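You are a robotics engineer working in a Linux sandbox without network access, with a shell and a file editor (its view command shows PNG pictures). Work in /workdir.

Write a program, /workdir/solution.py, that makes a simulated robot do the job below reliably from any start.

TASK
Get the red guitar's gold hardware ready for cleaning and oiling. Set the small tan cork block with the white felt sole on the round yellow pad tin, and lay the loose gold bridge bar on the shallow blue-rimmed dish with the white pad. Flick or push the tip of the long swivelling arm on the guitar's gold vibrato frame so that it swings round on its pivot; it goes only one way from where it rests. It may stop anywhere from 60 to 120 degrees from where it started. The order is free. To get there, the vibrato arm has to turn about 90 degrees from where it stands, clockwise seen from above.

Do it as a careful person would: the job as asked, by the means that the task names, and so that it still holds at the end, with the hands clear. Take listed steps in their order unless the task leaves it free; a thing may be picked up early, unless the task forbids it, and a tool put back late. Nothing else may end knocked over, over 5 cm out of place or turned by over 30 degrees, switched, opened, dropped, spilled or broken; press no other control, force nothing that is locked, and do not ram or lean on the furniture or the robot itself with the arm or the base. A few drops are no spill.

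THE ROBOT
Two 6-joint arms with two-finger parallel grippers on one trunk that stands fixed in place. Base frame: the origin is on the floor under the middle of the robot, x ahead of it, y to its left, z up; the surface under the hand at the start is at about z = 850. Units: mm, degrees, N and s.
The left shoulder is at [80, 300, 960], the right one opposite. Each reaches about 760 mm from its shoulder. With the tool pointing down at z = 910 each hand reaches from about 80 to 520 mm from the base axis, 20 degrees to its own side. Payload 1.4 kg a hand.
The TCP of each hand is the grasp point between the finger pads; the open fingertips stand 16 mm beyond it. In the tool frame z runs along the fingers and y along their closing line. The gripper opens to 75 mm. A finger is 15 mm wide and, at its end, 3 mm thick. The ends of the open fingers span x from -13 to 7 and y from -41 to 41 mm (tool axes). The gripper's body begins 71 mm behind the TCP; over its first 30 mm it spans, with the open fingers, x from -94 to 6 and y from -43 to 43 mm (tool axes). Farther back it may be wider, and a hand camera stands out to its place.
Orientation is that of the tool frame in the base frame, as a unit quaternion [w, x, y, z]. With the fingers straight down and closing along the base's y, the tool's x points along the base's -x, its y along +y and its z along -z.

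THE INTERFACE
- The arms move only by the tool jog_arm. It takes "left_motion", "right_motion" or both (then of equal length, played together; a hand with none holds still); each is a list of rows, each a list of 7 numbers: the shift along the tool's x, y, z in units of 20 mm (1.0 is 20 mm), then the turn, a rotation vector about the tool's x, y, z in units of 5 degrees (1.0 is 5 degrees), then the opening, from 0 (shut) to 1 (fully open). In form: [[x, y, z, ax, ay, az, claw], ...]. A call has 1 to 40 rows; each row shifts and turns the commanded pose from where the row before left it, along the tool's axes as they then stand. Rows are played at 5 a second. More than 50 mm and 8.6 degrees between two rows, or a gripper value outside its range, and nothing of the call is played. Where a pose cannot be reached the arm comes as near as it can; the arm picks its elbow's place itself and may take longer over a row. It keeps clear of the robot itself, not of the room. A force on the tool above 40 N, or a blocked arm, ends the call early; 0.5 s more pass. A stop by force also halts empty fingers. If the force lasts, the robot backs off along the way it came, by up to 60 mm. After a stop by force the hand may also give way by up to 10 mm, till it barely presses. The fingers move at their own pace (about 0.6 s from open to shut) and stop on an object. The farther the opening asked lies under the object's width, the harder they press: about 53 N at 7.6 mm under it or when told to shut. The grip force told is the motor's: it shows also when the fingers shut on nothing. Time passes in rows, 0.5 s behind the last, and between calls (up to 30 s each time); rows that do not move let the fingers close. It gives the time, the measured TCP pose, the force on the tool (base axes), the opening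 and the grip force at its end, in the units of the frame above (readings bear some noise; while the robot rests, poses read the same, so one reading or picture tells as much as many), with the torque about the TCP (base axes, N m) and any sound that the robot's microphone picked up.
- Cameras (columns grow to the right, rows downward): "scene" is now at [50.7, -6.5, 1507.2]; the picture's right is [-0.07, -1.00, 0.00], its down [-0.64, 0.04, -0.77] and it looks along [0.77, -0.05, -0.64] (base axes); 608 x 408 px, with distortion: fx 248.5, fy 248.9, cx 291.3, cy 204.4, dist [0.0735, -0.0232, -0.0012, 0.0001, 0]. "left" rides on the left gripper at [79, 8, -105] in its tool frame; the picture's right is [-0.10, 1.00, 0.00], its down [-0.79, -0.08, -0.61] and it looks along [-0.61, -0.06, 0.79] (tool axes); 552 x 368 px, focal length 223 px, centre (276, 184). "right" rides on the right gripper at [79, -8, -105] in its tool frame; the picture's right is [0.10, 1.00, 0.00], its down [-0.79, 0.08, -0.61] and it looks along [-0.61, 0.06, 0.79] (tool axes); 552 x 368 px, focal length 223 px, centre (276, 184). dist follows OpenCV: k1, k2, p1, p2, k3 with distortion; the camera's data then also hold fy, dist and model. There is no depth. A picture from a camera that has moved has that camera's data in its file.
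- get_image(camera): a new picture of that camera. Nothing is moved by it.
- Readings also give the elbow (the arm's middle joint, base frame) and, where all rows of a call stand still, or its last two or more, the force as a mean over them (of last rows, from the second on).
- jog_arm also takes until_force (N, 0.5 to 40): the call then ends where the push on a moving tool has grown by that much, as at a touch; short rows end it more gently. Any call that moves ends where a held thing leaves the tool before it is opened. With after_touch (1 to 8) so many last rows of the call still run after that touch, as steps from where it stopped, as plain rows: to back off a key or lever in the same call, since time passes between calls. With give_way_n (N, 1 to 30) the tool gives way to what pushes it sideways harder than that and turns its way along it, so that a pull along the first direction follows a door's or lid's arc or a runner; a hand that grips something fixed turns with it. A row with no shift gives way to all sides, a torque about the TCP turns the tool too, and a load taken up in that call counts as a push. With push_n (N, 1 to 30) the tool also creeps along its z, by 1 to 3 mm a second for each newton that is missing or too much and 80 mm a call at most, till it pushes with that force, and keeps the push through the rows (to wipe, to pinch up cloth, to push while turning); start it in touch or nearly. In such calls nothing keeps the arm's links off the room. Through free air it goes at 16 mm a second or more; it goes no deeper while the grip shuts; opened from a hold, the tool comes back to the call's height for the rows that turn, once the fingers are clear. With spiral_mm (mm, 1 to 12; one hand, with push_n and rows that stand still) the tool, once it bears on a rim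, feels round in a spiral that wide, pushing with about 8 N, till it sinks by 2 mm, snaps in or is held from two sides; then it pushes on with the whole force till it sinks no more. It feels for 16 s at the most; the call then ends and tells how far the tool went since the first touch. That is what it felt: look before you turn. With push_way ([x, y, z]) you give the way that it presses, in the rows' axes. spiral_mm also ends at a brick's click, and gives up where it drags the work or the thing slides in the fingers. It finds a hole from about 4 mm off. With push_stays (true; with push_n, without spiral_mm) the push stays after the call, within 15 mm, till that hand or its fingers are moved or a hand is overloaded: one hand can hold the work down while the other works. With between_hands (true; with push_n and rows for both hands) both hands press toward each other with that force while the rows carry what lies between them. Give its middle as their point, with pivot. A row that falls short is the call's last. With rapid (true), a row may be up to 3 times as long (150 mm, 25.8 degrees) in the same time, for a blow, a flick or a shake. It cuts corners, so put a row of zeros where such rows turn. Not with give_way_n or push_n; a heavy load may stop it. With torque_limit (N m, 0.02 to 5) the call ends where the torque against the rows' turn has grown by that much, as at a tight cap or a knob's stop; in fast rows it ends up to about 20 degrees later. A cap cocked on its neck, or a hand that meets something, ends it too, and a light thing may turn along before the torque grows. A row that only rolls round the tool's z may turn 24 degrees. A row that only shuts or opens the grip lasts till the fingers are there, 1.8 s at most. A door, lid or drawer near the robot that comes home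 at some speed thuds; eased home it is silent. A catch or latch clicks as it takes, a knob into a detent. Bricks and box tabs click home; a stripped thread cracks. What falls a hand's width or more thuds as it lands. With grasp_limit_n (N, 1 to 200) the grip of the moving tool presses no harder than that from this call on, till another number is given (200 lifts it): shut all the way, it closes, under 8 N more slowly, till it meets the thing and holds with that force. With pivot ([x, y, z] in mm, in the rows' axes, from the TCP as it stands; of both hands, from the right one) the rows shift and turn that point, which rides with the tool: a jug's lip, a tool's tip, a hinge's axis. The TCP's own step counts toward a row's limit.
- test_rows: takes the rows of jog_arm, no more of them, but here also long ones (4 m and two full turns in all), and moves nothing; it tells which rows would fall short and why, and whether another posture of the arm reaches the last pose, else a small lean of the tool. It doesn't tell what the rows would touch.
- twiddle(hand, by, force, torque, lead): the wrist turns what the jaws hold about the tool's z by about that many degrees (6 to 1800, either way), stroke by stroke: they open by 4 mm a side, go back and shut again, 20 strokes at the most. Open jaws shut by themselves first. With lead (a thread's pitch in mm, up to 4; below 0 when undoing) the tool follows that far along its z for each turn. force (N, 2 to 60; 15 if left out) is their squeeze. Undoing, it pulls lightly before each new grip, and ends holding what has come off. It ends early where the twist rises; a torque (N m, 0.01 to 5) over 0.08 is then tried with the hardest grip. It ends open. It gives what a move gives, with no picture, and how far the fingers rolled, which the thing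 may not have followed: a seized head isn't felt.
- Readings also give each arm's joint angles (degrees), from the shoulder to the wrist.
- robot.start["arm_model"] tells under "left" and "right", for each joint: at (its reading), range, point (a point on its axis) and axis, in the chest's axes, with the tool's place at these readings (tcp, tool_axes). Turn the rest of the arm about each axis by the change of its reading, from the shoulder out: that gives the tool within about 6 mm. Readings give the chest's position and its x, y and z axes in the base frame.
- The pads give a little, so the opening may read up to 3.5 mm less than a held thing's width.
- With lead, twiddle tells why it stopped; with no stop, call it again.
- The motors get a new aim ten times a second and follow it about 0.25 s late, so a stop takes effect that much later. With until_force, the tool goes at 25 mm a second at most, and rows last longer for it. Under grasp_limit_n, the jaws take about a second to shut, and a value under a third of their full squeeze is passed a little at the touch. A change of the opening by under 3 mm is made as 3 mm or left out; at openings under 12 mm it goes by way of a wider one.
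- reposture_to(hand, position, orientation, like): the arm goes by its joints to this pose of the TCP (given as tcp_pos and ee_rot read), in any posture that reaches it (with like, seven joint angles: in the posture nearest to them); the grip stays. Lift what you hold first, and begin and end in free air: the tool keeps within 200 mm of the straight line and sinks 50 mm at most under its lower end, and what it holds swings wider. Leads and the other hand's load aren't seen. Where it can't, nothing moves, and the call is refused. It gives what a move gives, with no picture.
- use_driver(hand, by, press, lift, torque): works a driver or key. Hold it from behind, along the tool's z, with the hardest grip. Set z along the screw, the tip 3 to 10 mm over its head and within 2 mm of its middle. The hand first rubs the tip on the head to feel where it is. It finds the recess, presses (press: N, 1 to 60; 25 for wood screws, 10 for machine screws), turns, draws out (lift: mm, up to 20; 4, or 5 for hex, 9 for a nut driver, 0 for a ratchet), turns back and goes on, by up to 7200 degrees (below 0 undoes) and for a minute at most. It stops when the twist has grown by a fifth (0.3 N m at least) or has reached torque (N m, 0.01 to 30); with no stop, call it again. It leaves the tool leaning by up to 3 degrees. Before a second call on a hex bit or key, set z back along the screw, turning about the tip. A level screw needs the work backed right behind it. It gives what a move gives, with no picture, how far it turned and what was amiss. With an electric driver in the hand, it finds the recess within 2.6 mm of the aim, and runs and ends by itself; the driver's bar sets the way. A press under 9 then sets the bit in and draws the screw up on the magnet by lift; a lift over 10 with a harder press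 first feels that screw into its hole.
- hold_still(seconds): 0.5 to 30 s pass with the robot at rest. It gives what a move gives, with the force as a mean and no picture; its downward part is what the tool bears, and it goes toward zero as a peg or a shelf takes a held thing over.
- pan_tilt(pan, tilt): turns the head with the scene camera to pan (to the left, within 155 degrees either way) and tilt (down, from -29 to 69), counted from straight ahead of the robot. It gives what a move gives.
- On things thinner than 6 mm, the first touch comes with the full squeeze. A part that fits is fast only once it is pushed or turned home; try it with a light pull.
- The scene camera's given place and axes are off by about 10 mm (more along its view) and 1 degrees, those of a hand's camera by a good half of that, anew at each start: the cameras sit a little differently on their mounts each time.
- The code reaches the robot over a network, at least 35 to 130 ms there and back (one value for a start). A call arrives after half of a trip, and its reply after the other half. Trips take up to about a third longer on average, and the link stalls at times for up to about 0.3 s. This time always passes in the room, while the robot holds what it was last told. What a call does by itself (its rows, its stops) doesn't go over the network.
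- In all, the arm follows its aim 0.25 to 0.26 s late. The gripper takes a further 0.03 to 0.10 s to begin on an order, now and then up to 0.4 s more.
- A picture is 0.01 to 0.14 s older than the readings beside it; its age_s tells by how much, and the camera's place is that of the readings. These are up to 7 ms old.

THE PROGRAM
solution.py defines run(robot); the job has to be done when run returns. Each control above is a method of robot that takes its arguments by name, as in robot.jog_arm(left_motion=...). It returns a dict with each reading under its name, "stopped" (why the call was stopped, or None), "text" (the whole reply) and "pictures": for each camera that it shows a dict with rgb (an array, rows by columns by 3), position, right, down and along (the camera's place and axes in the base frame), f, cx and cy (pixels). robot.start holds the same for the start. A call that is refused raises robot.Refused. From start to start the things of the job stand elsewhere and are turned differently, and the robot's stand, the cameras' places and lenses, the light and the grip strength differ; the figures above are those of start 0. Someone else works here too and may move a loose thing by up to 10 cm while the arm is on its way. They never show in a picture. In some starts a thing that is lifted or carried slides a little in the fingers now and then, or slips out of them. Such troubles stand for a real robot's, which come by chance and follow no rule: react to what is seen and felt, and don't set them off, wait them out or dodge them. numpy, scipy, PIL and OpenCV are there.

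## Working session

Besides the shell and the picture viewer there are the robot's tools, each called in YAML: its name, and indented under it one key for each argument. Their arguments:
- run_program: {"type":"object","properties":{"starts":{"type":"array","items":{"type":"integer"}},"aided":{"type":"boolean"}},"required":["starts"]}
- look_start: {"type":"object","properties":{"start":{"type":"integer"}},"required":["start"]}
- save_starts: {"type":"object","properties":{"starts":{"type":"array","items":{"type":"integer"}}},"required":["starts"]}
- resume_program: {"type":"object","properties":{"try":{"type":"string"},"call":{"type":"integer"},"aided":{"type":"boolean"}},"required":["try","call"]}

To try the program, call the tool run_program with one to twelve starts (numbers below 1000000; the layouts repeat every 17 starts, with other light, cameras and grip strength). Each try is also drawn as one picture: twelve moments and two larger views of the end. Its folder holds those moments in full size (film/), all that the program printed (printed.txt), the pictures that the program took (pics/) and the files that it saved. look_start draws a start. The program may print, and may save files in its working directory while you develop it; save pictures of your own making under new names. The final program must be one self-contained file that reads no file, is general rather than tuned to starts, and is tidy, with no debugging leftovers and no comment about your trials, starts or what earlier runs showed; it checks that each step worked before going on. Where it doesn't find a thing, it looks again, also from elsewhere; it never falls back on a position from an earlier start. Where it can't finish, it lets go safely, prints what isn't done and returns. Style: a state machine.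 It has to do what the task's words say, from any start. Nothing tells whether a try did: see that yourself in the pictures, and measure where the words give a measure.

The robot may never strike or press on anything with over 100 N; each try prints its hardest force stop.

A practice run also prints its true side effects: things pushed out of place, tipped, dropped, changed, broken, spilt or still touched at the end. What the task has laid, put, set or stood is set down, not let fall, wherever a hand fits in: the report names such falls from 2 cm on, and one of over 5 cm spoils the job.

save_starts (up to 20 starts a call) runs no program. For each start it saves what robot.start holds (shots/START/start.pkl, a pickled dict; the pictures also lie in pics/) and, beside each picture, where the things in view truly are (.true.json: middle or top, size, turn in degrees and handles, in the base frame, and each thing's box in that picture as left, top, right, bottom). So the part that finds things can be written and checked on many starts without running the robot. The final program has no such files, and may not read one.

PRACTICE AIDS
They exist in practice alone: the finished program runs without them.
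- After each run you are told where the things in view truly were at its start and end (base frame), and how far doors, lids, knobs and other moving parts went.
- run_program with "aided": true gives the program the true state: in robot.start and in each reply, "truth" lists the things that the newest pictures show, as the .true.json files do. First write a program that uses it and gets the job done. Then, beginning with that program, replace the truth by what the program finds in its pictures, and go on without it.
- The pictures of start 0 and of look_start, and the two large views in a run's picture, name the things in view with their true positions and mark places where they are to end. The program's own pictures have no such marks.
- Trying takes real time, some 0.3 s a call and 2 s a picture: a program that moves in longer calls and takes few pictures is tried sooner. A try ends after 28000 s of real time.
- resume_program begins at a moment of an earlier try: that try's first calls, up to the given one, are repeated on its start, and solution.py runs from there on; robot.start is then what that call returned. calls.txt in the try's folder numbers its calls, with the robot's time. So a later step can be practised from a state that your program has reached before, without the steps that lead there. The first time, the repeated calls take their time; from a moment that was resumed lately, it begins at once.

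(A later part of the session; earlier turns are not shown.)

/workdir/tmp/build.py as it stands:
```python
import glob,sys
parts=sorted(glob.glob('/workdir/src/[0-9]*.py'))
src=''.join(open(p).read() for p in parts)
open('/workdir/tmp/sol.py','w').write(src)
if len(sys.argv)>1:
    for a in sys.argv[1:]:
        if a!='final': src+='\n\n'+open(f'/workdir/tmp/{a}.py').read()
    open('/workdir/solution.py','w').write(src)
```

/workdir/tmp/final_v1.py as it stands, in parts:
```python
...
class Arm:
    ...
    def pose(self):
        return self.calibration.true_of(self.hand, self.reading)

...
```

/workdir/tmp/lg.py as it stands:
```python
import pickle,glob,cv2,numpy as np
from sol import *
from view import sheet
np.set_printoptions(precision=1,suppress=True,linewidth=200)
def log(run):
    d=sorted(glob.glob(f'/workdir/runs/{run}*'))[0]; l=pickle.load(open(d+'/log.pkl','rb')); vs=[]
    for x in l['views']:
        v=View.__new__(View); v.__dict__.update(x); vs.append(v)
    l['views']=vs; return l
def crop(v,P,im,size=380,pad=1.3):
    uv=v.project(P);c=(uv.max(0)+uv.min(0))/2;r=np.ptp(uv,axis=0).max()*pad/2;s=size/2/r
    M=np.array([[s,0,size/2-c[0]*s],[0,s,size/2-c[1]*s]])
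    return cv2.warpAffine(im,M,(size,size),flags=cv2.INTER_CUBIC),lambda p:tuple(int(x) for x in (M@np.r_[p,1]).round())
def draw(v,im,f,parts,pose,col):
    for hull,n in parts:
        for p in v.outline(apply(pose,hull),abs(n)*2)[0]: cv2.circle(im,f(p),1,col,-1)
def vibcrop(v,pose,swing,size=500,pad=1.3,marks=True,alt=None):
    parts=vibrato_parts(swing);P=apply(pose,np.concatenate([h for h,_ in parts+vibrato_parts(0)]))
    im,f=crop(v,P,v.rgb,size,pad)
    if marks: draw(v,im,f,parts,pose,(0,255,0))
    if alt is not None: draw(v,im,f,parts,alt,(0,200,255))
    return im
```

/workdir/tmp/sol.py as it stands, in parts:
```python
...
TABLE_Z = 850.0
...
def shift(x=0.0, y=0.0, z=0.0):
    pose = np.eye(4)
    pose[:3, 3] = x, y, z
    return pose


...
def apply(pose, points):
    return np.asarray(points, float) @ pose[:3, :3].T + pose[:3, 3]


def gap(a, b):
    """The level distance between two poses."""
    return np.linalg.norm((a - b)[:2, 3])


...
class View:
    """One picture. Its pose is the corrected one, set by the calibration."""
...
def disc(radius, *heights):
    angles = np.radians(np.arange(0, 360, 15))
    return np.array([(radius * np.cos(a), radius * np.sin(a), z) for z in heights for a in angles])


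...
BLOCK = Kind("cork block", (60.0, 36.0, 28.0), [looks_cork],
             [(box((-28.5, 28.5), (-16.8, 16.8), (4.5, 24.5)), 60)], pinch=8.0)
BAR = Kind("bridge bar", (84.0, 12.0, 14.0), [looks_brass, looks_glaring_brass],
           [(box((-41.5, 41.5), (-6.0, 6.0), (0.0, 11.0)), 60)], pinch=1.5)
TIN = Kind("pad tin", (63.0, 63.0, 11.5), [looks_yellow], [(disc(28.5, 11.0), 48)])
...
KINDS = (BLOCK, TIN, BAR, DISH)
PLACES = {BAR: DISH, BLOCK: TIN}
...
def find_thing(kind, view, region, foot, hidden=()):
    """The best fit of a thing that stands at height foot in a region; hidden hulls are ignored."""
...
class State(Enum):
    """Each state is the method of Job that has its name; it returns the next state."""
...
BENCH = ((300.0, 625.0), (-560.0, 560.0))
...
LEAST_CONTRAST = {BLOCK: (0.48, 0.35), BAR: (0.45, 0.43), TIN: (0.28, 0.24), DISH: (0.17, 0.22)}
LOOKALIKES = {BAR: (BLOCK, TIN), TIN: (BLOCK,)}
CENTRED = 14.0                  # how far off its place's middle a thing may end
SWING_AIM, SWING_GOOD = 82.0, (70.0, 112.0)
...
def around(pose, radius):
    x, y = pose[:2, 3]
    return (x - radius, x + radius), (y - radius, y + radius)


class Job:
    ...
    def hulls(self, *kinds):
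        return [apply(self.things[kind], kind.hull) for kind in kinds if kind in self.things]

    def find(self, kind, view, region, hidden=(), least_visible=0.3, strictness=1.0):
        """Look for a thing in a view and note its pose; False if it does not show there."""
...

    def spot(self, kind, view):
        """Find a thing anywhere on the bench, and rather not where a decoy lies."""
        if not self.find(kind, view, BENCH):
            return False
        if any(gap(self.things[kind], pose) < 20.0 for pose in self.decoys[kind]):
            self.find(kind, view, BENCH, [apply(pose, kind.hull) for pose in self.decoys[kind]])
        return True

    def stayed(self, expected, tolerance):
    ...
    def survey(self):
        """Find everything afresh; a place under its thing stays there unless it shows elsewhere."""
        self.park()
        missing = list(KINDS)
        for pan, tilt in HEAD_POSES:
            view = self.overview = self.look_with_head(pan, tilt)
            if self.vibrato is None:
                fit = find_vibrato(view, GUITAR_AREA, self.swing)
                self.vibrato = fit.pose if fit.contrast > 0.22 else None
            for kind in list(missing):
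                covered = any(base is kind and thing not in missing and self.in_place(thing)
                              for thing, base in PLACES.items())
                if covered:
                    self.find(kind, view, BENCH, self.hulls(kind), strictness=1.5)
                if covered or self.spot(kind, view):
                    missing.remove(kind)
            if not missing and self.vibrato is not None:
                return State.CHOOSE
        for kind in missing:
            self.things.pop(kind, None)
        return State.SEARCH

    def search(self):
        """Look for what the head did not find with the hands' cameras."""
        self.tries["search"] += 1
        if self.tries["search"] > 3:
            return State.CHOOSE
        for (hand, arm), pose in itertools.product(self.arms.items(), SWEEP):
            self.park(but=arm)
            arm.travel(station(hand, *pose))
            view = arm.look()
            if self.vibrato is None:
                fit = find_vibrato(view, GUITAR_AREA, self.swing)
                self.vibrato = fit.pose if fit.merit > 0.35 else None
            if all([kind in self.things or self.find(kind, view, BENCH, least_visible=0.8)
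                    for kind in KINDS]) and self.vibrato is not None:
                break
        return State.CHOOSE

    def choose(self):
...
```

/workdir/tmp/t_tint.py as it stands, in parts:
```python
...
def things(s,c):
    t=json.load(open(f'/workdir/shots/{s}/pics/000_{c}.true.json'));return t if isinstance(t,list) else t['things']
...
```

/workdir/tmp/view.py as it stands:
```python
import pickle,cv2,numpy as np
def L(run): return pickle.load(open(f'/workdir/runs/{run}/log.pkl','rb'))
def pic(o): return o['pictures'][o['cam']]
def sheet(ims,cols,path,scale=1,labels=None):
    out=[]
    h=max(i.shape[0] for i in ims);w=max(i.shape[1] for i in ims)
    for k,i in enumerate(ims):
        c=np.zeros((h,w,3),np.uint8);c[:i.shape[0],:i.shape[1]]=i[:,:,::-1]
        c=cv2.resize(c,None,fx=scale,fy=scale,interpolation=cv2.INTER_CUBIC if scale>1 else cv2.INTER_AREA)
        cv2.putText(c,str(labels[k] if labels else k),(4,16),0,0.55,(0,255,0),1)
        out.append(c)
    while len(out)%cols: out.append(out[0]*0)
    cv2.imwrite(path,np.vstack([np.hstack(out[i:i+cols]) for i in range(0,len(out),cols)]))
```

View /workdir/tmp/s1.png

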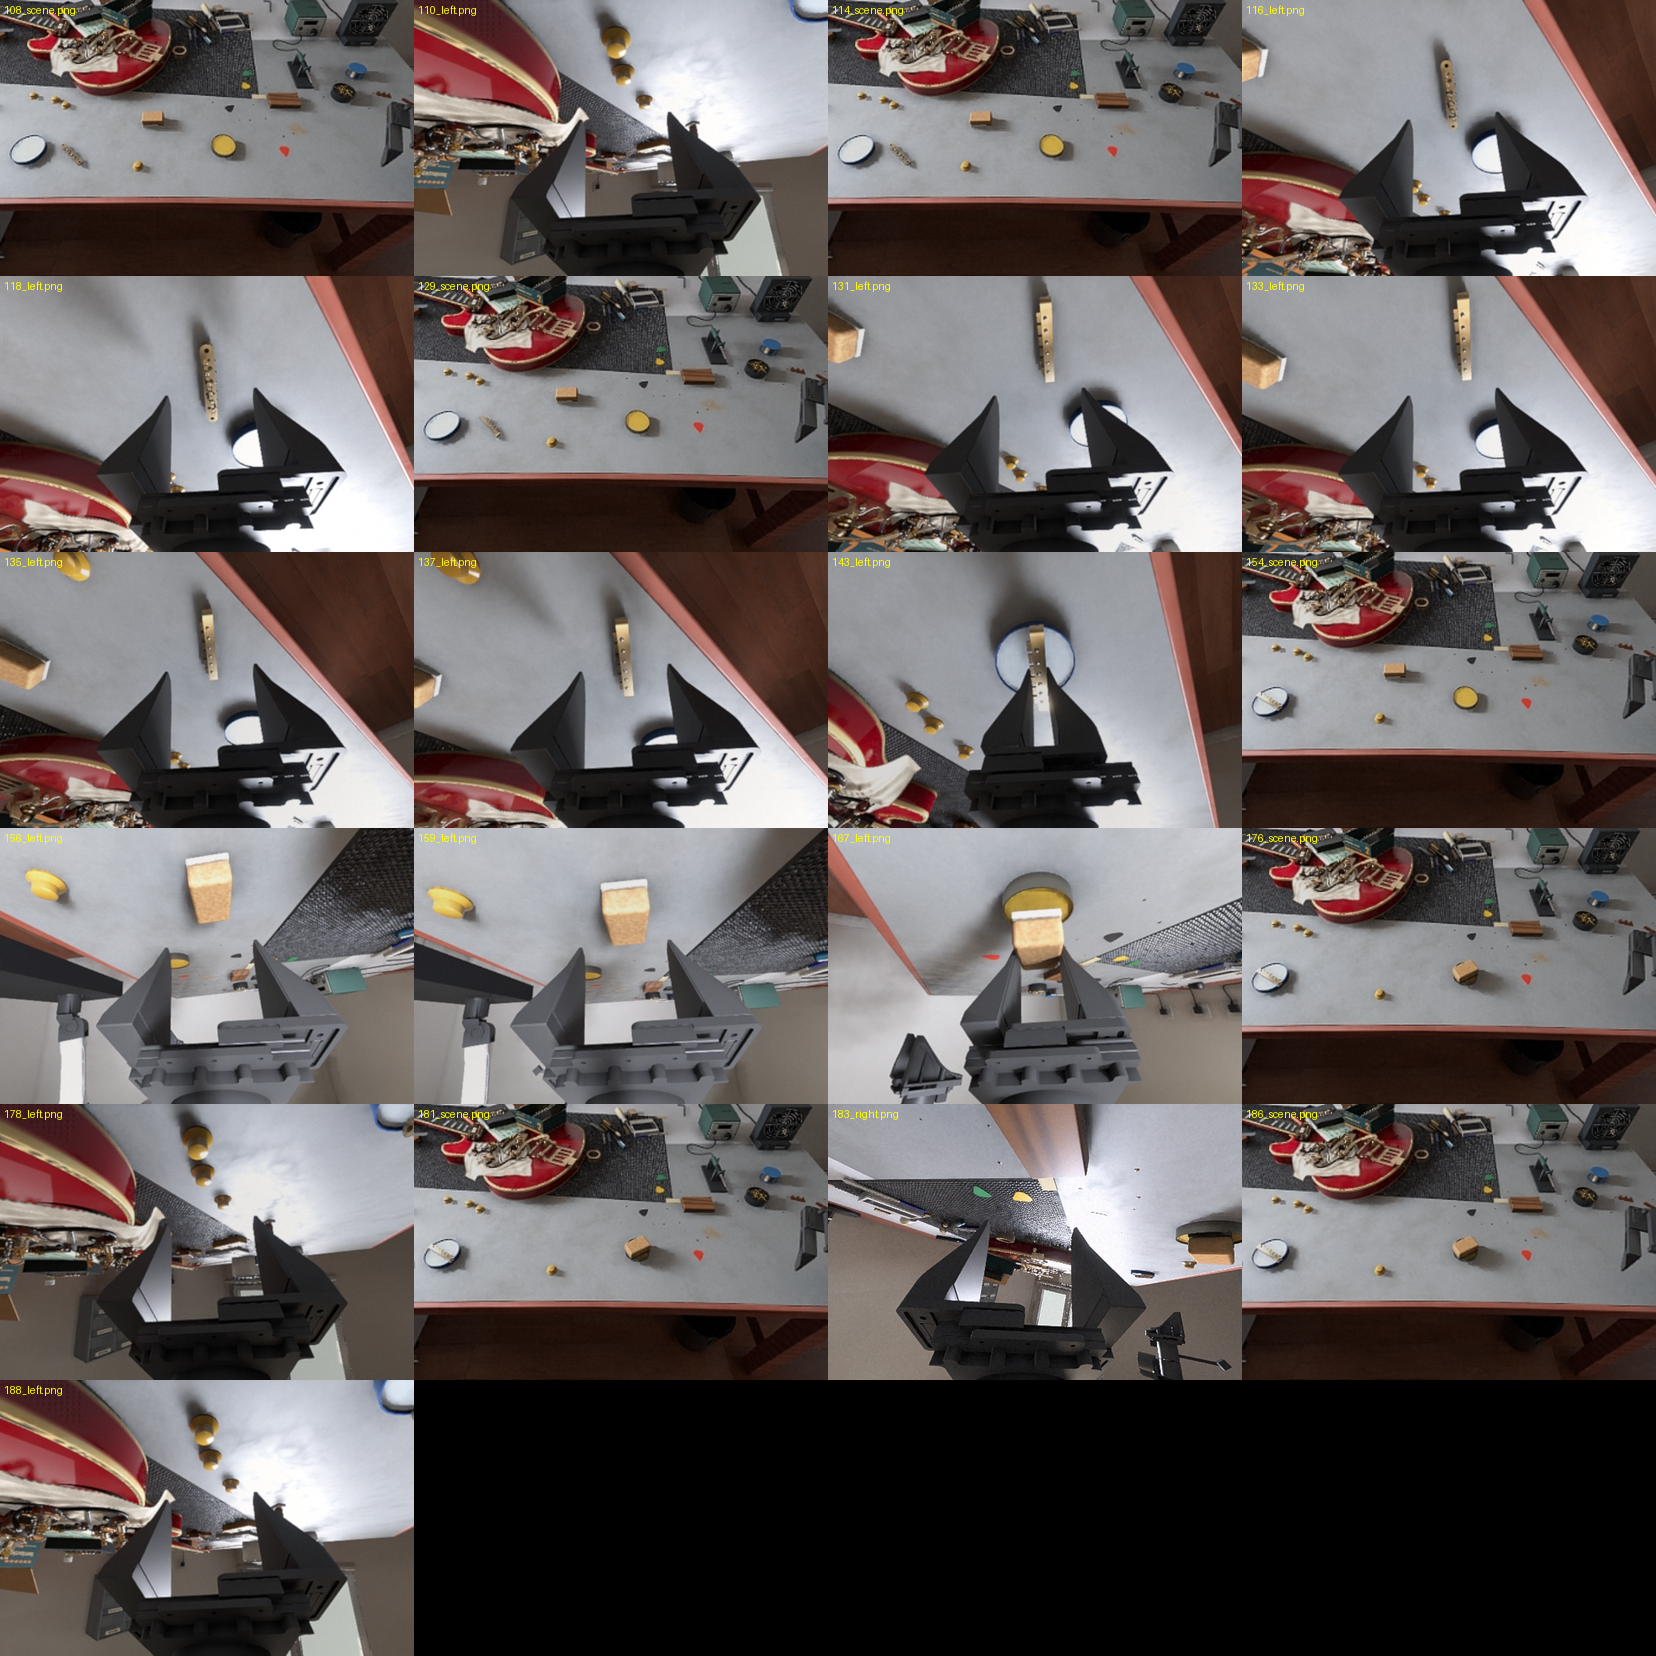

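```bash
cd /workdir/tmp; python3 build.py; cat ../runs/022_start50318/pics/176_scene.json; cat > t_on.py <<'E'
import glob,json,os,sys
from multiprocessing import Pool
from sol import *
from PIL import Image
LAY={0:((479,-271),(476,188)),1:((501,-198),(447,292)),2:((531,-282),(453,232)),3:((507,-78),(411,177)),4:((521,-170),(522,290)),5:((381,-215),(377,145)),6:((463,-385),(473,212)),7:((526,-173),(443,230)),8:((388,-67),(438,312)),9:((393,-129),(401,241)),10:((412,-376),(502,186)),11:((427,-270),(457,222)),12:((533,-170),(443,284)),13:((526,-259),(459,144)),14:((510,-151),(361,236)),15:((458,-89),(445,413)),16:((461,-291),(495,333))}
def load(f,cam='scene'):
    j=json.load(open(f[:-4]+'.json')); j['rgb']=np.array(Image.open(f).convert('RGB'))
    if 'f' not in j: j['f']=j['fx']
    return View(cam,j)
def one(d):
    n=int(d.split('start')[1]); tin,dish=LAY[n%17]
    fs=sorted(glob.glob(d+'/pics/*_scene.png'))
    out=[]
    for f in (fs[2],fs[-1]):
        v=load(f); r=[]
        for kind,xy in ((BAR,dish),(BLOCK,tin)):
            base=PLACES[kind]
            if f==fs[2]: at=find_thing(base,v,around(shift(*xy),35),TABLE_Z).pose; LAY.setdefault('at',{})[kind]=at
            at=LAY['at'][kind]
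            on=find_thing(kind,v,around(at,15),TABLE_Z+11.5)
            r.append('%.2f(%2.0f)'%(on.contrast,gap(on.pose,at)))
        if f==fs[-1]:
            hid=[apply(LAY['at'][BAR],disc(55,0,30)),apply(LAY['at'][BLOCK],disc(45,0,45))]
            r.append('else %.2f %.2f'%(find_thing(BAR,v,BENCH,TABLE_Z,hid).contrast,find_thing(BLOCK,v,BENCH,TABLE_Z,hid).contrast))
        out.append(' '.join(r))
    return '%6d empty %s | full %s'%(n,*out)
if __name__=='__main__':
    ds=sorted(glob.glob('../runs/019_*')+glob.glob('../runs/020_*')+glob.glob('../runs/022_*')+glob.glob('../runs/012_*')+glob.glob('../runs/015_*'))
    with Pool(4) as p: print('\n'.join(p.map(one,ds)))
E
OMP_NUM_THREADS=1 python3 t_on.py
```

```text
{"position": [44.9, -0.0, 1496.8], "right": [-0.0003, -1.0, 0.0], "down": [-0.7194, 0.0002, -0.6946], "along": [0.6946, -0.0002, -0.7194], "f": 229.7, "cx": 291.3, "cy": 204.4, "fy": 230.0, "dist": [0.0735, -0.0232, -0.0012, 0.0001, 0], "model": "radial", "age_s": 0.023}    10 empty 0.00( 5) 0.26( 6) | full 0.61( 9) 0.80( 4) else 0.48 0.38
     6 empty 0.00( 6) 0.10(11) | full 0.80( 3) 0.71( 1) else 0.49 0.27
     7 empty 0.00(17) 0.06(11) | full 0.85( 3) 0.66( 5) else 0.53 0.30
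     9 empty 0.00(26) 0.06(11) | full 0.84( 1) 0.65( 2) else 0.60 0.25
   116 empty 0.00(21) 0.02(13) | full 0.82( 2) 0.79( 5) else 0.64 0.37
    12 empty 0.00(30) 0.02(15) | full 0.60(10) 0.81( 5) else 0.55 0.21
    13 empty 0.00(20) 0.06(14) | full 0.83( 1) 0.84( 4) else 0.56 0.24
    14 empty 0.00(27) 0.05(24) | full 0.86( 5) 0.84( 8) else 0.64 0.24
    15 empty 0.00(18) 0.19( 2) | full 0.64( 2) 0.80( 5) else 0.56 0.28
    16 empty 0.00( 5) 0.09(13) | full 0.82( 2) 0.72( 4) else 0.58 0.31
  1020 empty 0.00(32) 0.08(19) | full 0.78( 4) 0.68( 3) else 0.53 0.30
  1021 empty 0.00(10) 0.18(26) | full 0.88( 2) 0.74( 4) else 0.32 0.35
  1022 empty 0.00(21) 0.10(15) | full 0.91( 5) 0.75( 3) else 0.59 0.43
  1023 empty 0.00( 9) 0.23(16) | full 0.87( 1) 0.80( 4) else 0.30 0.35
  1024 empty 0.00(29) 0.11(19) | full 0.76( 3) 0.83( 3) else 0.69 0.23
  1025 empty 0.00( 2) 0.11(22) | full 0.90( 2) 0.65( 3) else 0.54 0.42
  1026 empty 0.00(25) 0.10(22) | full 0.88( 3) 0.76( 1) else 0.51 0.27
  1027 empty 0.00( 4) 0.03(24) | full 0.74( 4) 0.82( 2) else 0.57 0.19
  1028 empty 0.00(30) 0.17( 6) | full 0.79(11) 0.80( 4) else 0.58 0.35
  1029 empty 0.00(37) 0.07(19) | full 0.80( 6) 0.66( 2) else 0.61 0.46
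  1030 empty 0.00( 5) 0.04(23) | full 0.70( 6) 0.71( 2) else 0.53 0.49
  1031 empty 0.00(19) 0.03(20) | full 0.80( 3) 0.81( 5) else 0.60 0.28
  1032 empty 0.00( 9) 0.09(19) | full 0.74( 5) 0.69( 2) else 0.55 0.18
  1033 empty 0.00(12) 0.13(16) | full 0.88( 3) 0.73( 2) else 0.48 0.37
  1034 empty 0.00(14) 0.21(16) | full 0.83( 2) 0.74( 3) else 0.56 0.27
  1035 empty 0.00( 9) 0.06(18) | full 0.70( 9) 0.72( 8) else 0.56 0.27
  1036 empty 0.00(18) 0.09(22) | full 0.83( 5) 0.68( 5) else 0.50 0.21
 34001 empty 0.00(15) 0.23(16) | full 0.77( 4) 0.75( 3) else 0.53 0.28
 36332 empty 0.00( 6) 0.33(20) | full 0.86( 3) 0.84( 4) else 0.62 0.32
 38669 empty 0.00(22) 0.12( 9) | full 0.87( 1) 0.77( 4) else 0.58 0.45
 40999 empty 0.00(19) 0.02(12) | full 0.69( 3) 0.65( 4) else 0.60 0.40
 43330 empty 0.00(13) 0.29(19) | full 0.75( 5) 0.79( 7) else 0.60 0.30
 45661 empty 0.00(28) 0.03(22) | full 0.83( 3) 0.68( 6) else 0.61 0.24
 47981 empty 0.00(27) 0.06(18) | full 0.80( 2) 0.86( 2) else 0.55 0.30
 50318 empty 0.00( 5) 0.05(13) | full 0.25( 6) 0.70( 4) else 0.64 0.23
 52641 empty 0.00(17) 0.07(14) | full 0.80( 4) 0.71( 4) else 0.54 0.25
 54963 empty 0.00(24) 0.02(27) | full 0.81( 1) 0.79( 1) else 0.58 0.31
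 57298 empty 0.00( 9) 0.07(17) | full 0.88( 3) 0.66( 3) else 0.62 0.36
 59619 empty 0.00(30) 0.17( 2) | full 0.85( 5) 0.77( 5) else 0.59 0.31
```

```bash
cd /workdir/tmp && python3 - <<'E'
p='/workdir/src/60_job.py'
s=open(p).read()
def sub(a,b):
    global s
    assert s.count(a)==1,(a,s.count(a))
    s=s.replace(a,b)
sub('''LOOKALIKES = {BAR: (BLOCK, TIN), TIN: (BLOCK,)}
''','''LEAST_ON_PLACE = {BLOCK: 0.5, BAR: 0.12}    # little is needed where no lookalike can lie
LOOKALIKES = {BAR: (BLOCK, TIN), TIN: (BLOCK,)}
''')
sub('''    def spot(self, kind, view):
        """Find a thing anywhere on the bench, and rather not where a decoy lies."""
        if not self.find(kind, view, BENCH):
            return False
        if any(gap(self.things[kind], pose) < 20.0 for pose in self.decoys[kind]):
            self.find(kind, view, BENCH, [apply(pose, kind.hull) for pose in self.decoys[kind]])
        return True
''','''    def spot(self, kind, view, least_visible=0.3):
        """Find a thing anywhere on the bench; a decoy gets one more chance if nothing else shows."""
        if not self.find(kind, view, BENCH, (), least_visible):
            return False
        failures = sum(gap(self.things[kind], pose) < 20.0 for pose in self.decoys[kind])
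        hidden = [apply(pose, kind.hull) for pose in self.decoys[kind]]
        if failures and not self.find(kind, view, BENCH, hidden, least_visible) and failures > 1:
            del self.things[kind]
        return kind in self.things

    def spot_on_place(self, kind, view):
        """Whether a thing shows on the middle of its place; notes its pose if so."""
        base = PLACES.get(kind)
        if base not in self.things:
            return False
        at = self.things[base]
        fit = find_thing(kind, view, around(at, 25.0), TABLE_Z + base.size[2],
                         self.hulls(BLOCK) if kind is BAR else ())
        if fit.contrast < LEAST_ON_PLACE[kind] or fit.visible < 0.8 or gap(fit.pose, at) >= CENTRED:
            return False
        self.things[kind] = fit.pose
        return True
''')
sub('''                if covered or self.spot(kind, view):
''','''                if covered or self.spot_on_place(kind, view) or self.spot(kind, view):
''')
sub('''            if all([kind in self.things or self.find(kind, view, BENCH, least_visible=0.8)
                    for kind in KINDS]) and self.vibrato is not None:
                break
        return State.CHOOSE
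''','''            found = [kind in self.things or self.spot(kind, view, 0.8) for kind in KINDS]
            if all(found) and self.vibrato is not None:
                return State.CHOOSE
        doubted = [kind for kind in KINDS if kind not in self.things and self.decoys[kind]]
        for kind in doubted:
            self.decoys[kind].clear()
        return State.SURVEY if doubted else State.CHOOSE
''')
sub('''        """Look for what the head did not find with the hands' cameras."""
''','''        """Look for what the head did not find with the hands' cameras; failing that, retry decoys."""
''')
sub('''        fit = find_thing(kind, view, around(at, 25.0), TABLE_Z + base.size[2],
                         self.hulls(BLOCK) if kind is BAR else ())
''','''        hidden = self.hulls(*LOOKALIKES.get(kind, ()))
        fit = find_thing(kind, view, around(at, 25.0), TABLE_Z + base.size[2], hidden)
''')
open(p,'w').write(s)
E
python3 build.py; cat hook3.py; awk 'length>104' sol.py | head
```

```text
_run0 = run
def run(robot):
    G = globals(); ft, fv, reach0, carry0 = G['find_thing'], G['find_vibrato'], Job.reach, Job.carry
    S = dict(searched=False, carried=set())
    def find_thing_(kind, view, region, foot, hidden=()):
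        fit = ft(kind, view, region, foot, hidden)
        if kind is DISH and view.camera == 'scene' and not S['searched']: fit.contrast = 0.0
        if kind is BAR and view.camera == 'scene' and region == BENCH:
            other = ft(kind, view, ((590, 625), (150, 420)), foot, hidden)
            if other.visible > 0.8 and other.contrast > 0.3 and not S['carried']: other.contrast = 0.95; return other
        return fit
    def find_vibrato_(view, *a):
        fit = fv(view, *a)
        if view.camera == 'scene' and not S['searched']: fit.contrast = 0.0
        return fit
    G['find_thing'], G['find_vibrato'] = find_thing_, find_vibrato_
    search0 = Job.search
    def search(self): S['searched'] = True; return search0(self)
    def carry(self):
        if self.kind not in S['carried']:
            S['carried'].add(self.kind); d = shift(-30.0, 65.0 if self.kind is BAR else -65.0)
            self.things[PLACES[self.kind]] = d @ self.things[PLACES[self.kind]]; self.transfer.goal = d @ self.transfer.goal
        return carry0(self)
    Job.search, Job.carry = search, carry
    _run0(robot)
```

```bash
cd /workdir/tmp && python3 - <<'E'
p='/workdir/src/60_job.py'
s=open(p).read()
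def sub(a,b):
    global s
    assert s.count(a)==1,(a,s.count(a))
    s=s.replace(a,b)
sub('''"""Whether a thing shows on the middle of its place; notes its pose if so."""''','''"""Whether a thing that was handled shows on the middle of its place; notes its pose."""''')
sub('''        if base not in self.things:
            return False
        at =''','''        if base not in self.things or not self.tries[kind]:
            return False
        at =''')
open(p,'w').write(s)
E
cat > hook4.py <<'E'
_run0 = run
def run(robot):
    """fault injection: the head is blind to the bar while it lies on the bench"""
    G = globals(); ft = G['find_thing']; S = {}
    def find_thing_(kind, view, region, foot, hidden=()):
        if kind is BAR and view.camera == 'scene' and region == BENCH:
            if 'at' not in S:
                S['at'] = ft(kind, view, ((300.0, 570.0), (-100.0, 400.0)), foot, hidden).pose
            hidden = list(hidden) + [apply(S['at'], disc(50.0, 0.0, 20.0))]
        return ft(kind, view, region, foot, hidden)
    G['find_thing'] = find_thing_
    _run0(robot)
E
python3 build.py hook hook4
```

```text
(no output)
```

run_program:
  starts: [1024,50318]
  aided: true

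```text
start 1024: the program ran to its end; ended at 382 s after 243 calls; force stops 0; side effects: none; picture: runs/023_start1024/film.png
truly, at the start (base frame, mm): felt polishing block middle [446.0, -44.0, 864.0], turned 104.0 degrees; oil pad tin middle [521.0, -170.0, 856.0], turned 31.0 degrees; gold guitar bridge middle [469.0, 180.0, 857.0], turned -77.0 degrees; alcohol pad dish middle [522.0, 290.0, 856.0], turned 98.0 degrees; vibrato arm middle [813.0, 179.0, 942.0], turned to 0.0 degrees (shut 0.0, open 130.0); guitar pick middle [448.0, -250.0, 851.0], turned -90.0 degrees; gold control knob middle [400.0, 130.0, 857.0], turned -90.0 degrees; gold control knob middle [598.0, 372.0, 857.0], turned -90.0 degrees; soldering block middle [620.0, -285.0, 859.0], turned -90.0 degrees; gold control knob middle [620.0, 410.0, 857.0], turned -90.0 degrees; guitar pick middle [596.0, -121.0, 851.0], turned 40.0 degrees; guitar pick middle [692.0, -179.0, 853.0], turned 110.0 degrees; tone link middle [747.0, 348.0, 905.0]; soldering iron middle [719.0, -370.0, 898.0], turned 180.0 degrees; iron stand middle [745.0, -370.0, 878.0], turned -90.0 degrees; copper earth claw middle [595.0, -605.0, 854.0], turned -65.0 degrees
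truly, at the end (base frame, mm): felt polishing block middle [525.0, -168.0, 875.0], turned 90.0 degrees; oil pad tin middle [521.0, -170.0, 856.0], turned 31.0 degrees; gold guitar bridge middle [521.0, 289.0, 868.0], turned -30.0 degrees; alcohol pad dish middle [522.0, 290.0, 856.0], turned 98.0 degrees; vibrato arm middle [822.0, 243.0, 942.0], turned to 80.5 degrees (shut 0.0, open 130.0); guitar pick middle [448.0, -250.0, 851.0], turned -90.0 degrees; gold control knob middle [598.0, 372.0, 857.0], turned -90.0 degrees; gold control knob middle [620.0, 410.0, 857.0], turned -90.0 degrees; gold control knob middle [400.0, 130.0, 857.0], turned -90.0 degrees; gold control knob middle [635.0, 480.0, 857.0], turned -90.0 degrees; soldering block middle [620.0, -285.0, 859.0], turned -90.0 degrees; brass wool tip cleaner middle [650.0, -470.0, 863.0], turned -90.0 degrees; copper earth claw middle [595.0, -605.0, 854.0], turned -65.0 degrees; felt oil dauber middle [610.0, 630.0, 877.0], turned -55.0 degrees; copper earth claw middle [655.0, -600.0, 854.0], turned 70.0 degrees; copper earth claw middle [625.0, -660.0, 854.0], turned -140.0 degrees
truly, parts that move: vibrato arm turns from 0 (shut) to 130 (open) degrees: 0 at the start, 0 to 80.5 on the way, 80.5 at the end; vibrato rocker turns from -2 (shut) to 12 (open) degrees: -0 at the start, -0.6 to 0.9 on the way, 0.2 at the end; neck tone pot shaft turns from 0 (shut) to 300 (open) degrees: 95 at the start, 95 to 95 on the way, 95 at the end; bridge volume pot shaft turns from 0 (shut) to 300 (open) degrees: 260 at the start, 260 to 260 on the way, 260 at the end; bridge tone pot shaft turns from 0 (shut) to 300 (open) degrees: 205 at the start, 205 to 205 on the way, 205 at the end
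CaSuChAiPuGaSuChAiPuGaSuChAiPuGaSuChAiPuGaSuChReSuChReSuChReSuChReGrCaPlSuChReSuChReSuSeChReReReGrCaPlSuChFi t 381.4 swing 84

start 50318: the program ran to its end; ended at 237 s after 157 calls; force stops 0; side effects: none; picture: runs/023_start50318/film.png
truly, at the start (base frame, mm): felt polishing block middle [540.0, 106.0, 864.0], turned 92.0 degrees; oil pad tin middle [458.0, -89.0, 856.0], turned -154.0 degrees; gold guitar bridge middle [432.0, 303.0, 857.0], turned -131.0 degrees; alcohol pad dish middle [445.0, 413.0, 856.0], turned 144.0 degrees; vibrato arm middle [813.0, 179.0, 942.0], turned to 0.0 degrees (shut 0.0, open 130.0); guitar pick middle [448.0, -250.0, 851.0], turned -90.0 degrees; gold control knob middle [400.0, 130.0, 857.0], turned -90.0 degrees; soldering block middle [620.0, -285.0, 859.0], turned -90.0 degrees; guitar pick middle [596.0, -121.0, 851.0], turned 40.0 degrees; brass wool tip cleaner middle [650.0, -470.0, 863.0], turned -90.0 degrees; guitar pick middle [692.0, -179.0, 853.0], turned 110.0 degrees; soldering iron middle [719.0, -370.0, 898.0], turned 180.0 degrees; tone link middle [747.0, 348.0, 905.0]; iron stand middle [745.0, -370.0, 878.0], turned -90.0 degrees; copper earth claw middle [595.0, -605.0, 854.0], turned -65.0 degrees; guitar pick middle [750.0, -197.0, 853.0], turned -15.0 degrees
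truly, at the end (base frame, mm): felt polishing block middle [455.0, -85.0, 875.0], turned 105.0 degrees; oil pad tin middle [458.0, -89.0, 856.0], turned -154.0 degrees; gold guitar bridge middle [443.0, 412.0, 868.0], turned -119.0 degrees; alcohol pad dish middle [445.0, 413.0, 856.0], turned 144.0 degrees; vibrato arm middle [824.0, 245.0, 942.0], turned to 84.0 degrees (shut 0.0, open 130.0); guitar pick middle [448.0, -250.0, 851.0], turned -90.0 degrees; gold control knob middle [598.0, 372.0, 857.0], turned -90.0 degrees; gold control knob middle [620.0, 410.0, 857.0], turned -90.0 degrees; gold control knob middle [400.0, 130.0, 857.0], turned -90.0 degrees; gold control knob middle [635.0, 480.0, 857.0], turned -90.0 degrees; soldering block middle [620.0, -285.0, 859.0], turned -90.0 degrees; brass wool tip cleaner middle [650.0, -470.0, 863.0], turned -90.0 degrees; copper earth claw middle [595.0, -605.0, 854.0], turned -65.0 degrees; felt oil dauber middle [610.0, 630.0, 877.0], turned -55.0 degrees; copper earth claw middle [655.0, -600.0, 854.0], turned 70.0 degrees; copper earth claw middle [625.0, -660.0, 854.0], turned -140.0 degrees
truly, parts that move: vibrato arm turns from 0 (shut) to 130 (open) degrees: 0 at the start, 0 to 84 on the way, 84 at the end; vibrato rocker turns from -2 (shut) to 12 (open) degrees: -0 at the start, -0.6 to 0.8 on the way, 0.2 at the end; neck tone pot shaft turns from 0 (shut) to 300 (open) degrees: 95 at the start, 95 to 95 on the way, 95 at the end; bridge volume pot shaft turns from 0 (shut) to 300 (open) degrees: 260 at the start, 260 to 260 on the way, 260 at the end; bridge tone pot shaft turns from 0 (shut) to 300 (open) degrees: 205 at the start, 205 to 205 on the way, 205 at the end
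CaSuChAiPuGaSuChReSuChReSuChReSuSeChReGrCaPlSuChReSuSeChReGrCaPlSuChFi t 236.6 swing 86
```

```bash
cd /workdir; grep -c "development hook" solution.py; md5sum tmp/final_v1.py; cd runs; echo "--- 1024"; grep -E "^(AIM|PUSH|GAUGE)|refit|measure|vib |!!" 023_start1024/log.txt | cut -c1-170; echo "--- 50318"; awk '/^GAUGE/{f=1} f' 023_start50318/log.txt | grep -E "^[A-Z]|find|plan|!!" | cut -c1-130 | awk '!(/find/ && (/pad tin/||/dish/))' | head -110
```

```text
1
49ddce36e7b49f4988c6535a6f114fdd  tmp/final_v1.py
--- 1024
  findvib [852.  205.9 940. ] -113 c 0.28
AIM call 38 t 53.1 cpu 14
  refit [858.7 207.5 935.4] -112 c 0.46 v 1.00
  vib [858.7 207.5 935.4] -112 swing 0.0 [0.0]
PUSH call 42 t 62.6 cpu 20
GAUGE call 48 t 77.3 cpu 20
  measure 6 c 0.31
  vib [858.7 207.5 935.4] -112 swing 6.0 [0.0]
AIM call 55 t 85.0 cpu 21
  refit [857.  208.2 936.6] -112 c 0.38 v 1.00
  vib [857.  208.2 936.6] -112 swing 6.0 [0.0]
PUSH call 59 t 93.0 cpu 27
GAUGE call 65 t 107.7 cpu 27
  measure 14 c 0.17
  vib [857.  208.2 936.6] -112 swing 14.0 [0.1]
AIM call 72 t 115.2 cpu 28
  refit [873.2 205.9 934.9] -108 c 0.36 v 1.00
  vib [873.2 205.9 934.9] -108 swing 14.0 [0.1]
PUSH call 76 t 122.8 cpu 34
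GAUGE call 91 t 155.2 cpu 34
  measure 30 c 0.28
  vib [873.2 205.9 934.9] -108 swing 30.0 [15.4]
AIM call 98 t 162.7 cpu 35
  refit [876.1 201.5 934.5] -111 c 0.26 v 1.00
  vib [876.1 201.5 934.5] -111 swing 30.0 [15.4]
PUSH call 102 t 170.7 cpu 42
GAUGE call 149 t 239.0 cpu 43
  measure 84 c 0.10
  measure 84 c 0.10
  measure 84 c 0.09
  vib [876.1 201.5 934.5] -111 swing 84.0 [80.5]
--- 50318
GAUGE call 75 t 107.2 cpu 19
SURVEY call 79 t 109.2 cpu 19
  find cork block [537.6 105.  850. ] 89 c 0.91 v 1.00
  find cork block [428.9 -96.2 861.5] 140 c 0.05 v 1.00
  find bridge bar [607.  391.1 850. ] 55 c 0.61 v 1.00
  find bridge bar [442.3 423.1 861.5] 22 c 0.00 v 1.00
CHOOSE call 82 t 114.3 cpu 20
REACH call 82 t 114.3 cpu 20
  plan bridge bar ('left', np.float64(2.5), 12.0, 'tilt 35', '[442.6 413.4 861.5] 60')
  find bridge bar [607.7 392.5 850. ] 62 c 0.32 v 1.00
  find bridge bar [417.6 388.4 861.5] 0 c 0.00 v 0.00
SURVEY call 84 t 120.7 cpu 20
  find cork block [537.5 105.  850. ] 88 c 0.91 v 1.00
  find cork block [448.6 -97.8 861.5] 30 c 0.06 v 1.00
  find bridge bar [454.4 416.7 861.5] 88 c 0.00 v 1.00
  find bridge bar [607.2 391.4 850. ] 55 c 0.60 v 1.00
  find bridge bar [454.4 416.7 861.5] 88 c 0.00 v 1.00
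  find bridge bar [ 626.9 -232.9  850. ] 71 c 0.41 v 1.00
  find bridge bar [454.4 416.7 861.5] 88 c 0.00 v 1.00
CHOOSE call 87 t 127.0 cpu 22
REACH call 87 t 127.0 cpu 22
  plan bridge bar ('left', np.float64(2.5), 12.0, 'tilt 35', '[442.8 413.4 861.5] 60')
  find bridge bar [604.1 390.5 850. ] 62 c 0.33 v 1.00
  find bridge bar [417.8 388.4 861.5] 0 c 0.00 v 0.00
SURVEY call 89 t 134.3 cpu 23
  find cork block [537.7 105.  850. ] 88 c 0.91 v 1.00
  find cork block [430.  -95.4 861.5] 137 c 0.06 v 1.00
  find bridge bar [470.7 413.9 861.5] 66 c 0.00 v 1.00
  find bridge bar [608.4 393.  850. ] 55 c 0.62 v 1.00
  find bridge bar [470.7 413.9 861.5] 66 c 0.00 v 1.00
  find bridge bar [ 628.6 -229.4  850. ] 72 c 0.47 v 1.00
  find bridge bar [470.7 413.9 861.5] 66 c 0.00 v 1.00
CHOOSE call 92 t 140.5 cpu 24
REACH call 92 t 140.5 cpu 24
  plan bridge bar ('right', np.float64(7.9), 12.0, 'tilt 40', '[400.   0. 850.] 105')
  find bridge bar [ 652.3 -207.2  850. ] 26 c 0.32 v 1.00
  find bridge bar [377.4 497.  861.5] 116 c 0.32 v 1.00
SURVEY call 94 t 145.9 cpu 25
  find cork block [537.6 105.2 850. ] 87 c 0.91 v 1.00
  find cork block [431.5 -97.5 861.5] 138 c 0.05 v 1.00
  find bridge bar [465.2 414.7 861.5] 74 c 0.00 v 1.00
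  find bridge bar [607.2 391.4 850. ] 55 c 0.62 v 1.00
  find bridge bar [465.2 414.7 861.5] 74 c 0.00 v 1.00
  find bridge bar [620.2 476.8 850. ] 7 c 0.36 v 1.00
  find bridge bar [465.2 414.7 861.5] 74 c 0.00 v 1.00
  find bridge bar [402.3 440.7 861.5] 32 c 0.00 v 1.00
  find bridge bar [607.2 392.7 850. ] 57 c 0.59 v 1.00
  find bridge bar [402.3 440.7 861.5] 32 c 0.00 v 1.00
  find bridge bar [623.1 475.2 850. ] -172 c 0.44 v 1.00
  find bridge bar [402.3 440.7 861.5] 32 c 0.00 v 1.00
  find bridge bar [430.7 395.2 861.5] 74 c 0.00 v 1.00
  find bridge bar [612.5 395.8 850. ] 57 c 0.54 v 1.00
  find bridge bar [430.7 395.2 861.5] 74 c 0.00 v 1.00
  find bridge bar [607.3 471.9 850. ] 20 c 0.34 v 1.00
  find bridge bar [430.7 395.2 861.5] 74 c 0.00 v 1.00
  find bridge bar [452.8 418.2 861.5] 92 c 0.00 v 1.00
  find bridge bar [609.8 397.1 850. ] 59 c 0.54 v 1.00
  find bridge bar [452.8 418.2 861.5] 92 c 0.00 v 1.00
  find bridge bar [603.1 468.7 850. ] 20 c 0.31 v 1.00
  find bridge bar [452.8 418.2 861.5] 92 c 0.00 v 1.00
SEARCH call 103 t 159.6 cpu 31
  find bridge bar [429.4 303.1 850. ] 49 c 0.71 v 0.93
  find bridge bar [471.4 392.2 861.5] 24 c 0.04 v 1.00
CHOOSE call 105 t 162.6 cpu 31
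REACH call 105 t 162.6 cpu 31
  plan cork block ('left', np.float64(3.3), 36.0, 'tilt 40', '[455.2 -89.1 861.5] 105')
  find cork block [541.7 102.  850. ] 93 c 0.67 v 1.00
  find cork block [463.5 -62.5 861.5] 156 c 0.23 v 0.65
GRASP call 107 t 167.0 cpu 32
  find cork block [540.9 102.8 850. ] 94 c 0.69 v 1.00
  find cork block [472.2 -74.1 861.5] 76 c 0.30 v 0.50
CARRY call 111 t 171.5 cpu 32
PLACE call 114 t 176.7 cpu 32
SURVEY call 121 t 184.3 cpu 32
  find cork block [452.7 -86.4 861.5] 104 c 0.74 v 1.00
  find bridge bar [459.7 434.3 861.5] 178 c 0.00 v 1.00
  find bridge bar [605.7 388.9 850. ] 55 c 0.62 v 1.00
  find bridge bar [459.7 434.3 861.5] 178 c 0.00 v 1.00
  find bridge bar [620.5 475.9 850. ] 10 c 0.39 v 1.00
  find bridge bar [459.7 434.3 861.5] 178 c 0.00 v 1.00
  find bridge bar [403.  440.6 861.5] 31 c 0.00 v 1.00
  find bridge bar [607.9 394.  850. ] 58 c 0.56 v 1.00
  find bridge bar [403.  440.6 861.5] 31 c 0.00 v 1.00
  find bridge bar [622.1 474.2 850. ] 8 c 0.46 v 1.00
  find bridge bar [403.  440.6 861.5] 31 c 0.00 v 1.00
CHOOSE call 126 t 192.0 cpu 35
REACH call 126 t 192.0 cpu 35
  plan bridge bar ('left', np.float64(2.4), 12.0, 'tilt 35', '[442.5 413.6 861.5] 15')
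  find bridge bar [663.7 479.7 850. ] 172 c 0.28 v 1.00
  find bridge bar [417.5 388.6 861.5] 0 c 0.00 v 0.00
SURVEY call 128 t 198.0 cpu 36
  find cork block [452.7 -85.9 861.5] 104 c 0.74 v 1.00
  find bridge bar [424.5 444.8 861.5] 54 c 0.00 v 1.00
  find bridge bar [607.3 392.  850. ] 55 c 0.61 v 1.00
  find bridge bar [424.5 444.8 861.5] 54 c 0.00 v 1.00
  find bridge bar [425.  125.8 850. ] -13 c 0.28 v 1.00
  find bridge bar [424.5 444.8 861.5] 54 c 0.00 v 1.00
  find bridge bar [409.  442.9 861.5] 31 c 0.00 v 1.00
  find bridge bar [608.3 393.6 850. ] 58 c 0.58 v 1.00
  find bridge bar [409.  442.9 861.5] 31 c 0.00 v 1.00
  find bridge bar [421.5 119.7 850. ] 157 c 0.28 v 1.00
  find bridge bar [409.  442.9 861.5] 31 c 0.00 v 1.00
  find bridge bar [435.3 395.6 861.5] 81 c 0.00 v 1.00
  find bridge bar [611.7 395.5 850. ] 58 c 0.54 v 1.00
  find bridge bar [435.3 395.6 861.5] 81 c 0.00 v 1.00
  find bridge bar [425.1 126.1 850. ] 167 c 0.26 v 1.00
  find bridge bar [435.3 395.6 861.5] 81 c 0.00 v 1.00
  find bridge bar [466.3 417.1 861.5] 76 c 0.00 v 1.00
  find bridge bar [609.3 397.3 850. ] 60 c 0.52 v 1.00
  find bridge bar [466.3 417.1 861.5] 76 c 0.00 v 1.00
```

```bash
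cd /workdir/tmp; cp final_v1.py ../solution.py
awk '/^AIM/{n++} n==1' ../runs/023_start1024/log.txt | cut -c1-210 | head -34
cat > t24.py <<'E'
from lg import *
l=log('023_start1024'); ims=[]
for i,v in enumerate(l['views']):
    if v.state in('AIM','GAUGE') and len(ims)<12:
        nxt=[w for w in l['views'][i:] if w.state=='GAUGE'][0]
        im=vibcrop(v,nxt.vib,nxt.swing,size=400,pad=1.25)
        cv2.putText(im,f'{i} {v.state}',(4,16),0,0.5,(255,255,0),1); ims.append(im)
S=np.vstack([np.hstack(ims[k:k+4]) for k in range(0,12,4)])
cv2.imwrite('s1.png',S[...,::-1])
E
python3 t24.py
```

```text
AIM call 38 t 53.1 cpu 14
   mv 39 l [ 685.5  237.5 1042.6] err [ 1.4 -2.4  2.6] rot [-0.3 -0.1  0.8] e 67/60 F [-8.8  2.3 -2.2] w 4.6
  view 16 left
   mv 41 l [734.8 117.4 990.1] err [-1.2 -0.2  1.1] rot [ 0.2 -0.  -0.4] e 43/30 F [-12.7   5.6  -1.5] w 4.6
  view 17 left
  solve [ 76 104  52 162 129 132  57  66  56  36 142 160 126  97  73  44  90] 
      l [ 0.4  0.6 -0.7 -5.5 -1.7  0.3  0.1  0.3  0.9  0.2  0.4  0.3 -1.2 -4.9 -5.3  1.9  0.4 -0.3  0. ] 
      r [ 0.2 -0.2  0.1  2.4 -2.4  4.   0.1  0.4  1.1  0.2 -1.  -0.5  1.4  3.3  3.8  1.   0.2  0.1  0.1] 
      s [ 0.   0.   0.   0.   0.   0.   0.2  0.4  1.1  0.2  0.   0.   0.  -1.3 -2.5 11.1 -0.7  0.1  0.3]
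  refit [858.7 207.5 935.4] -112 c 0.46 v 1.00
  vib [858.7 207.5 935.4] -112 swing 0.0 [0.0]
PUSH call 42 t 62.6 cpu 20
   mv 43 l [767.5 102.9 929.7] err [-1.6  0.1 -4.3] rot [0.6 0.1 0.2] e 42/24 F [-5.5  1.8  0.8] w 4.6
   mv 44 l [771.7 111.6 928.8] err [-0.2  0.3 -8.2] rot [0.7 0.1 0.2] e 41/23 F [-7.1  1.3  1.1] w 4.6
   mv 45 l [772.2 112.4 928.3] err [ 0.3  1.1 -8.6] rot [ 0.7 -0.2 -0. ] e 41/23 F [-9.6  3.4 -0.2] w 4.6
   mv 46 l [771.2 110.5 932.8] err [-0.7 -0.8 -4.1] rot [ 0.3  0.2 -0. ] e 41/23 F [ 3.9 -1.2 -1.5] w 4.6
   mv 47 l [772.1 110.8 944.1] err [ 0.1 -0.6  7.1] rot [-0.5 -0.1  0. ] e 41/23 F [ 9.8 -3.6 -2.3] w 4.6
  settle [ 0.1 -0.6  7.1]
   mv 48 l [737.7 112.  983.4] err [0.1 0.4 1.1] rot [-0.1  0.1 -0. ] e 56/45 F [-0.8  0.3 -3.4] w 4.6
GAUGE call 48 t 77.3 cpu 20
   mv 49 l [718.  224.3 982.1] err [ 2.5 -0.7 -2.3] rot [-0.2 -0.   0.3] e 62/53 F [10.1 -2.6 -1.3] w 4.6
  view 18 left
   mv 51 l [ 688.8  240.7 1035.7] err [-1.8  0.3  0.3] rot [-0.1  0.1 -0.2] e 67/59 F [ 8.6 -2.   0.3] w 4.6
  view 19 left
  measure 6 c 0.31
  vib [858.7 207.5 935.4] -112 swing 6.0 [0.0]
SURVEY call 52 t 79.9 cpu 20
   mv 53 l [326.8 419.6 991.3] err [-3.2 -0.4  1.3] rot [-0.1  0.4 -0.4] e 82/79 F [6.6 1.5 4. ] w 75.0
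  view 20 scene
  find cork block [443.6 -46.4 850. ] 104 c 0.86 v 1.00
  find cork block [ 501.1 -171.4  861.5] 41 c 0.11 v 1.00
  find pad tin [ 516.8 -170.4  850. ] 0 c 0.87 v 1.00
  find bridge bar [605.  388.2 850. ] 60 c 0.63 v 1.00
  find bridge bar [532.1 295.7 861.5] 146 c 0.00 v 1.00
```

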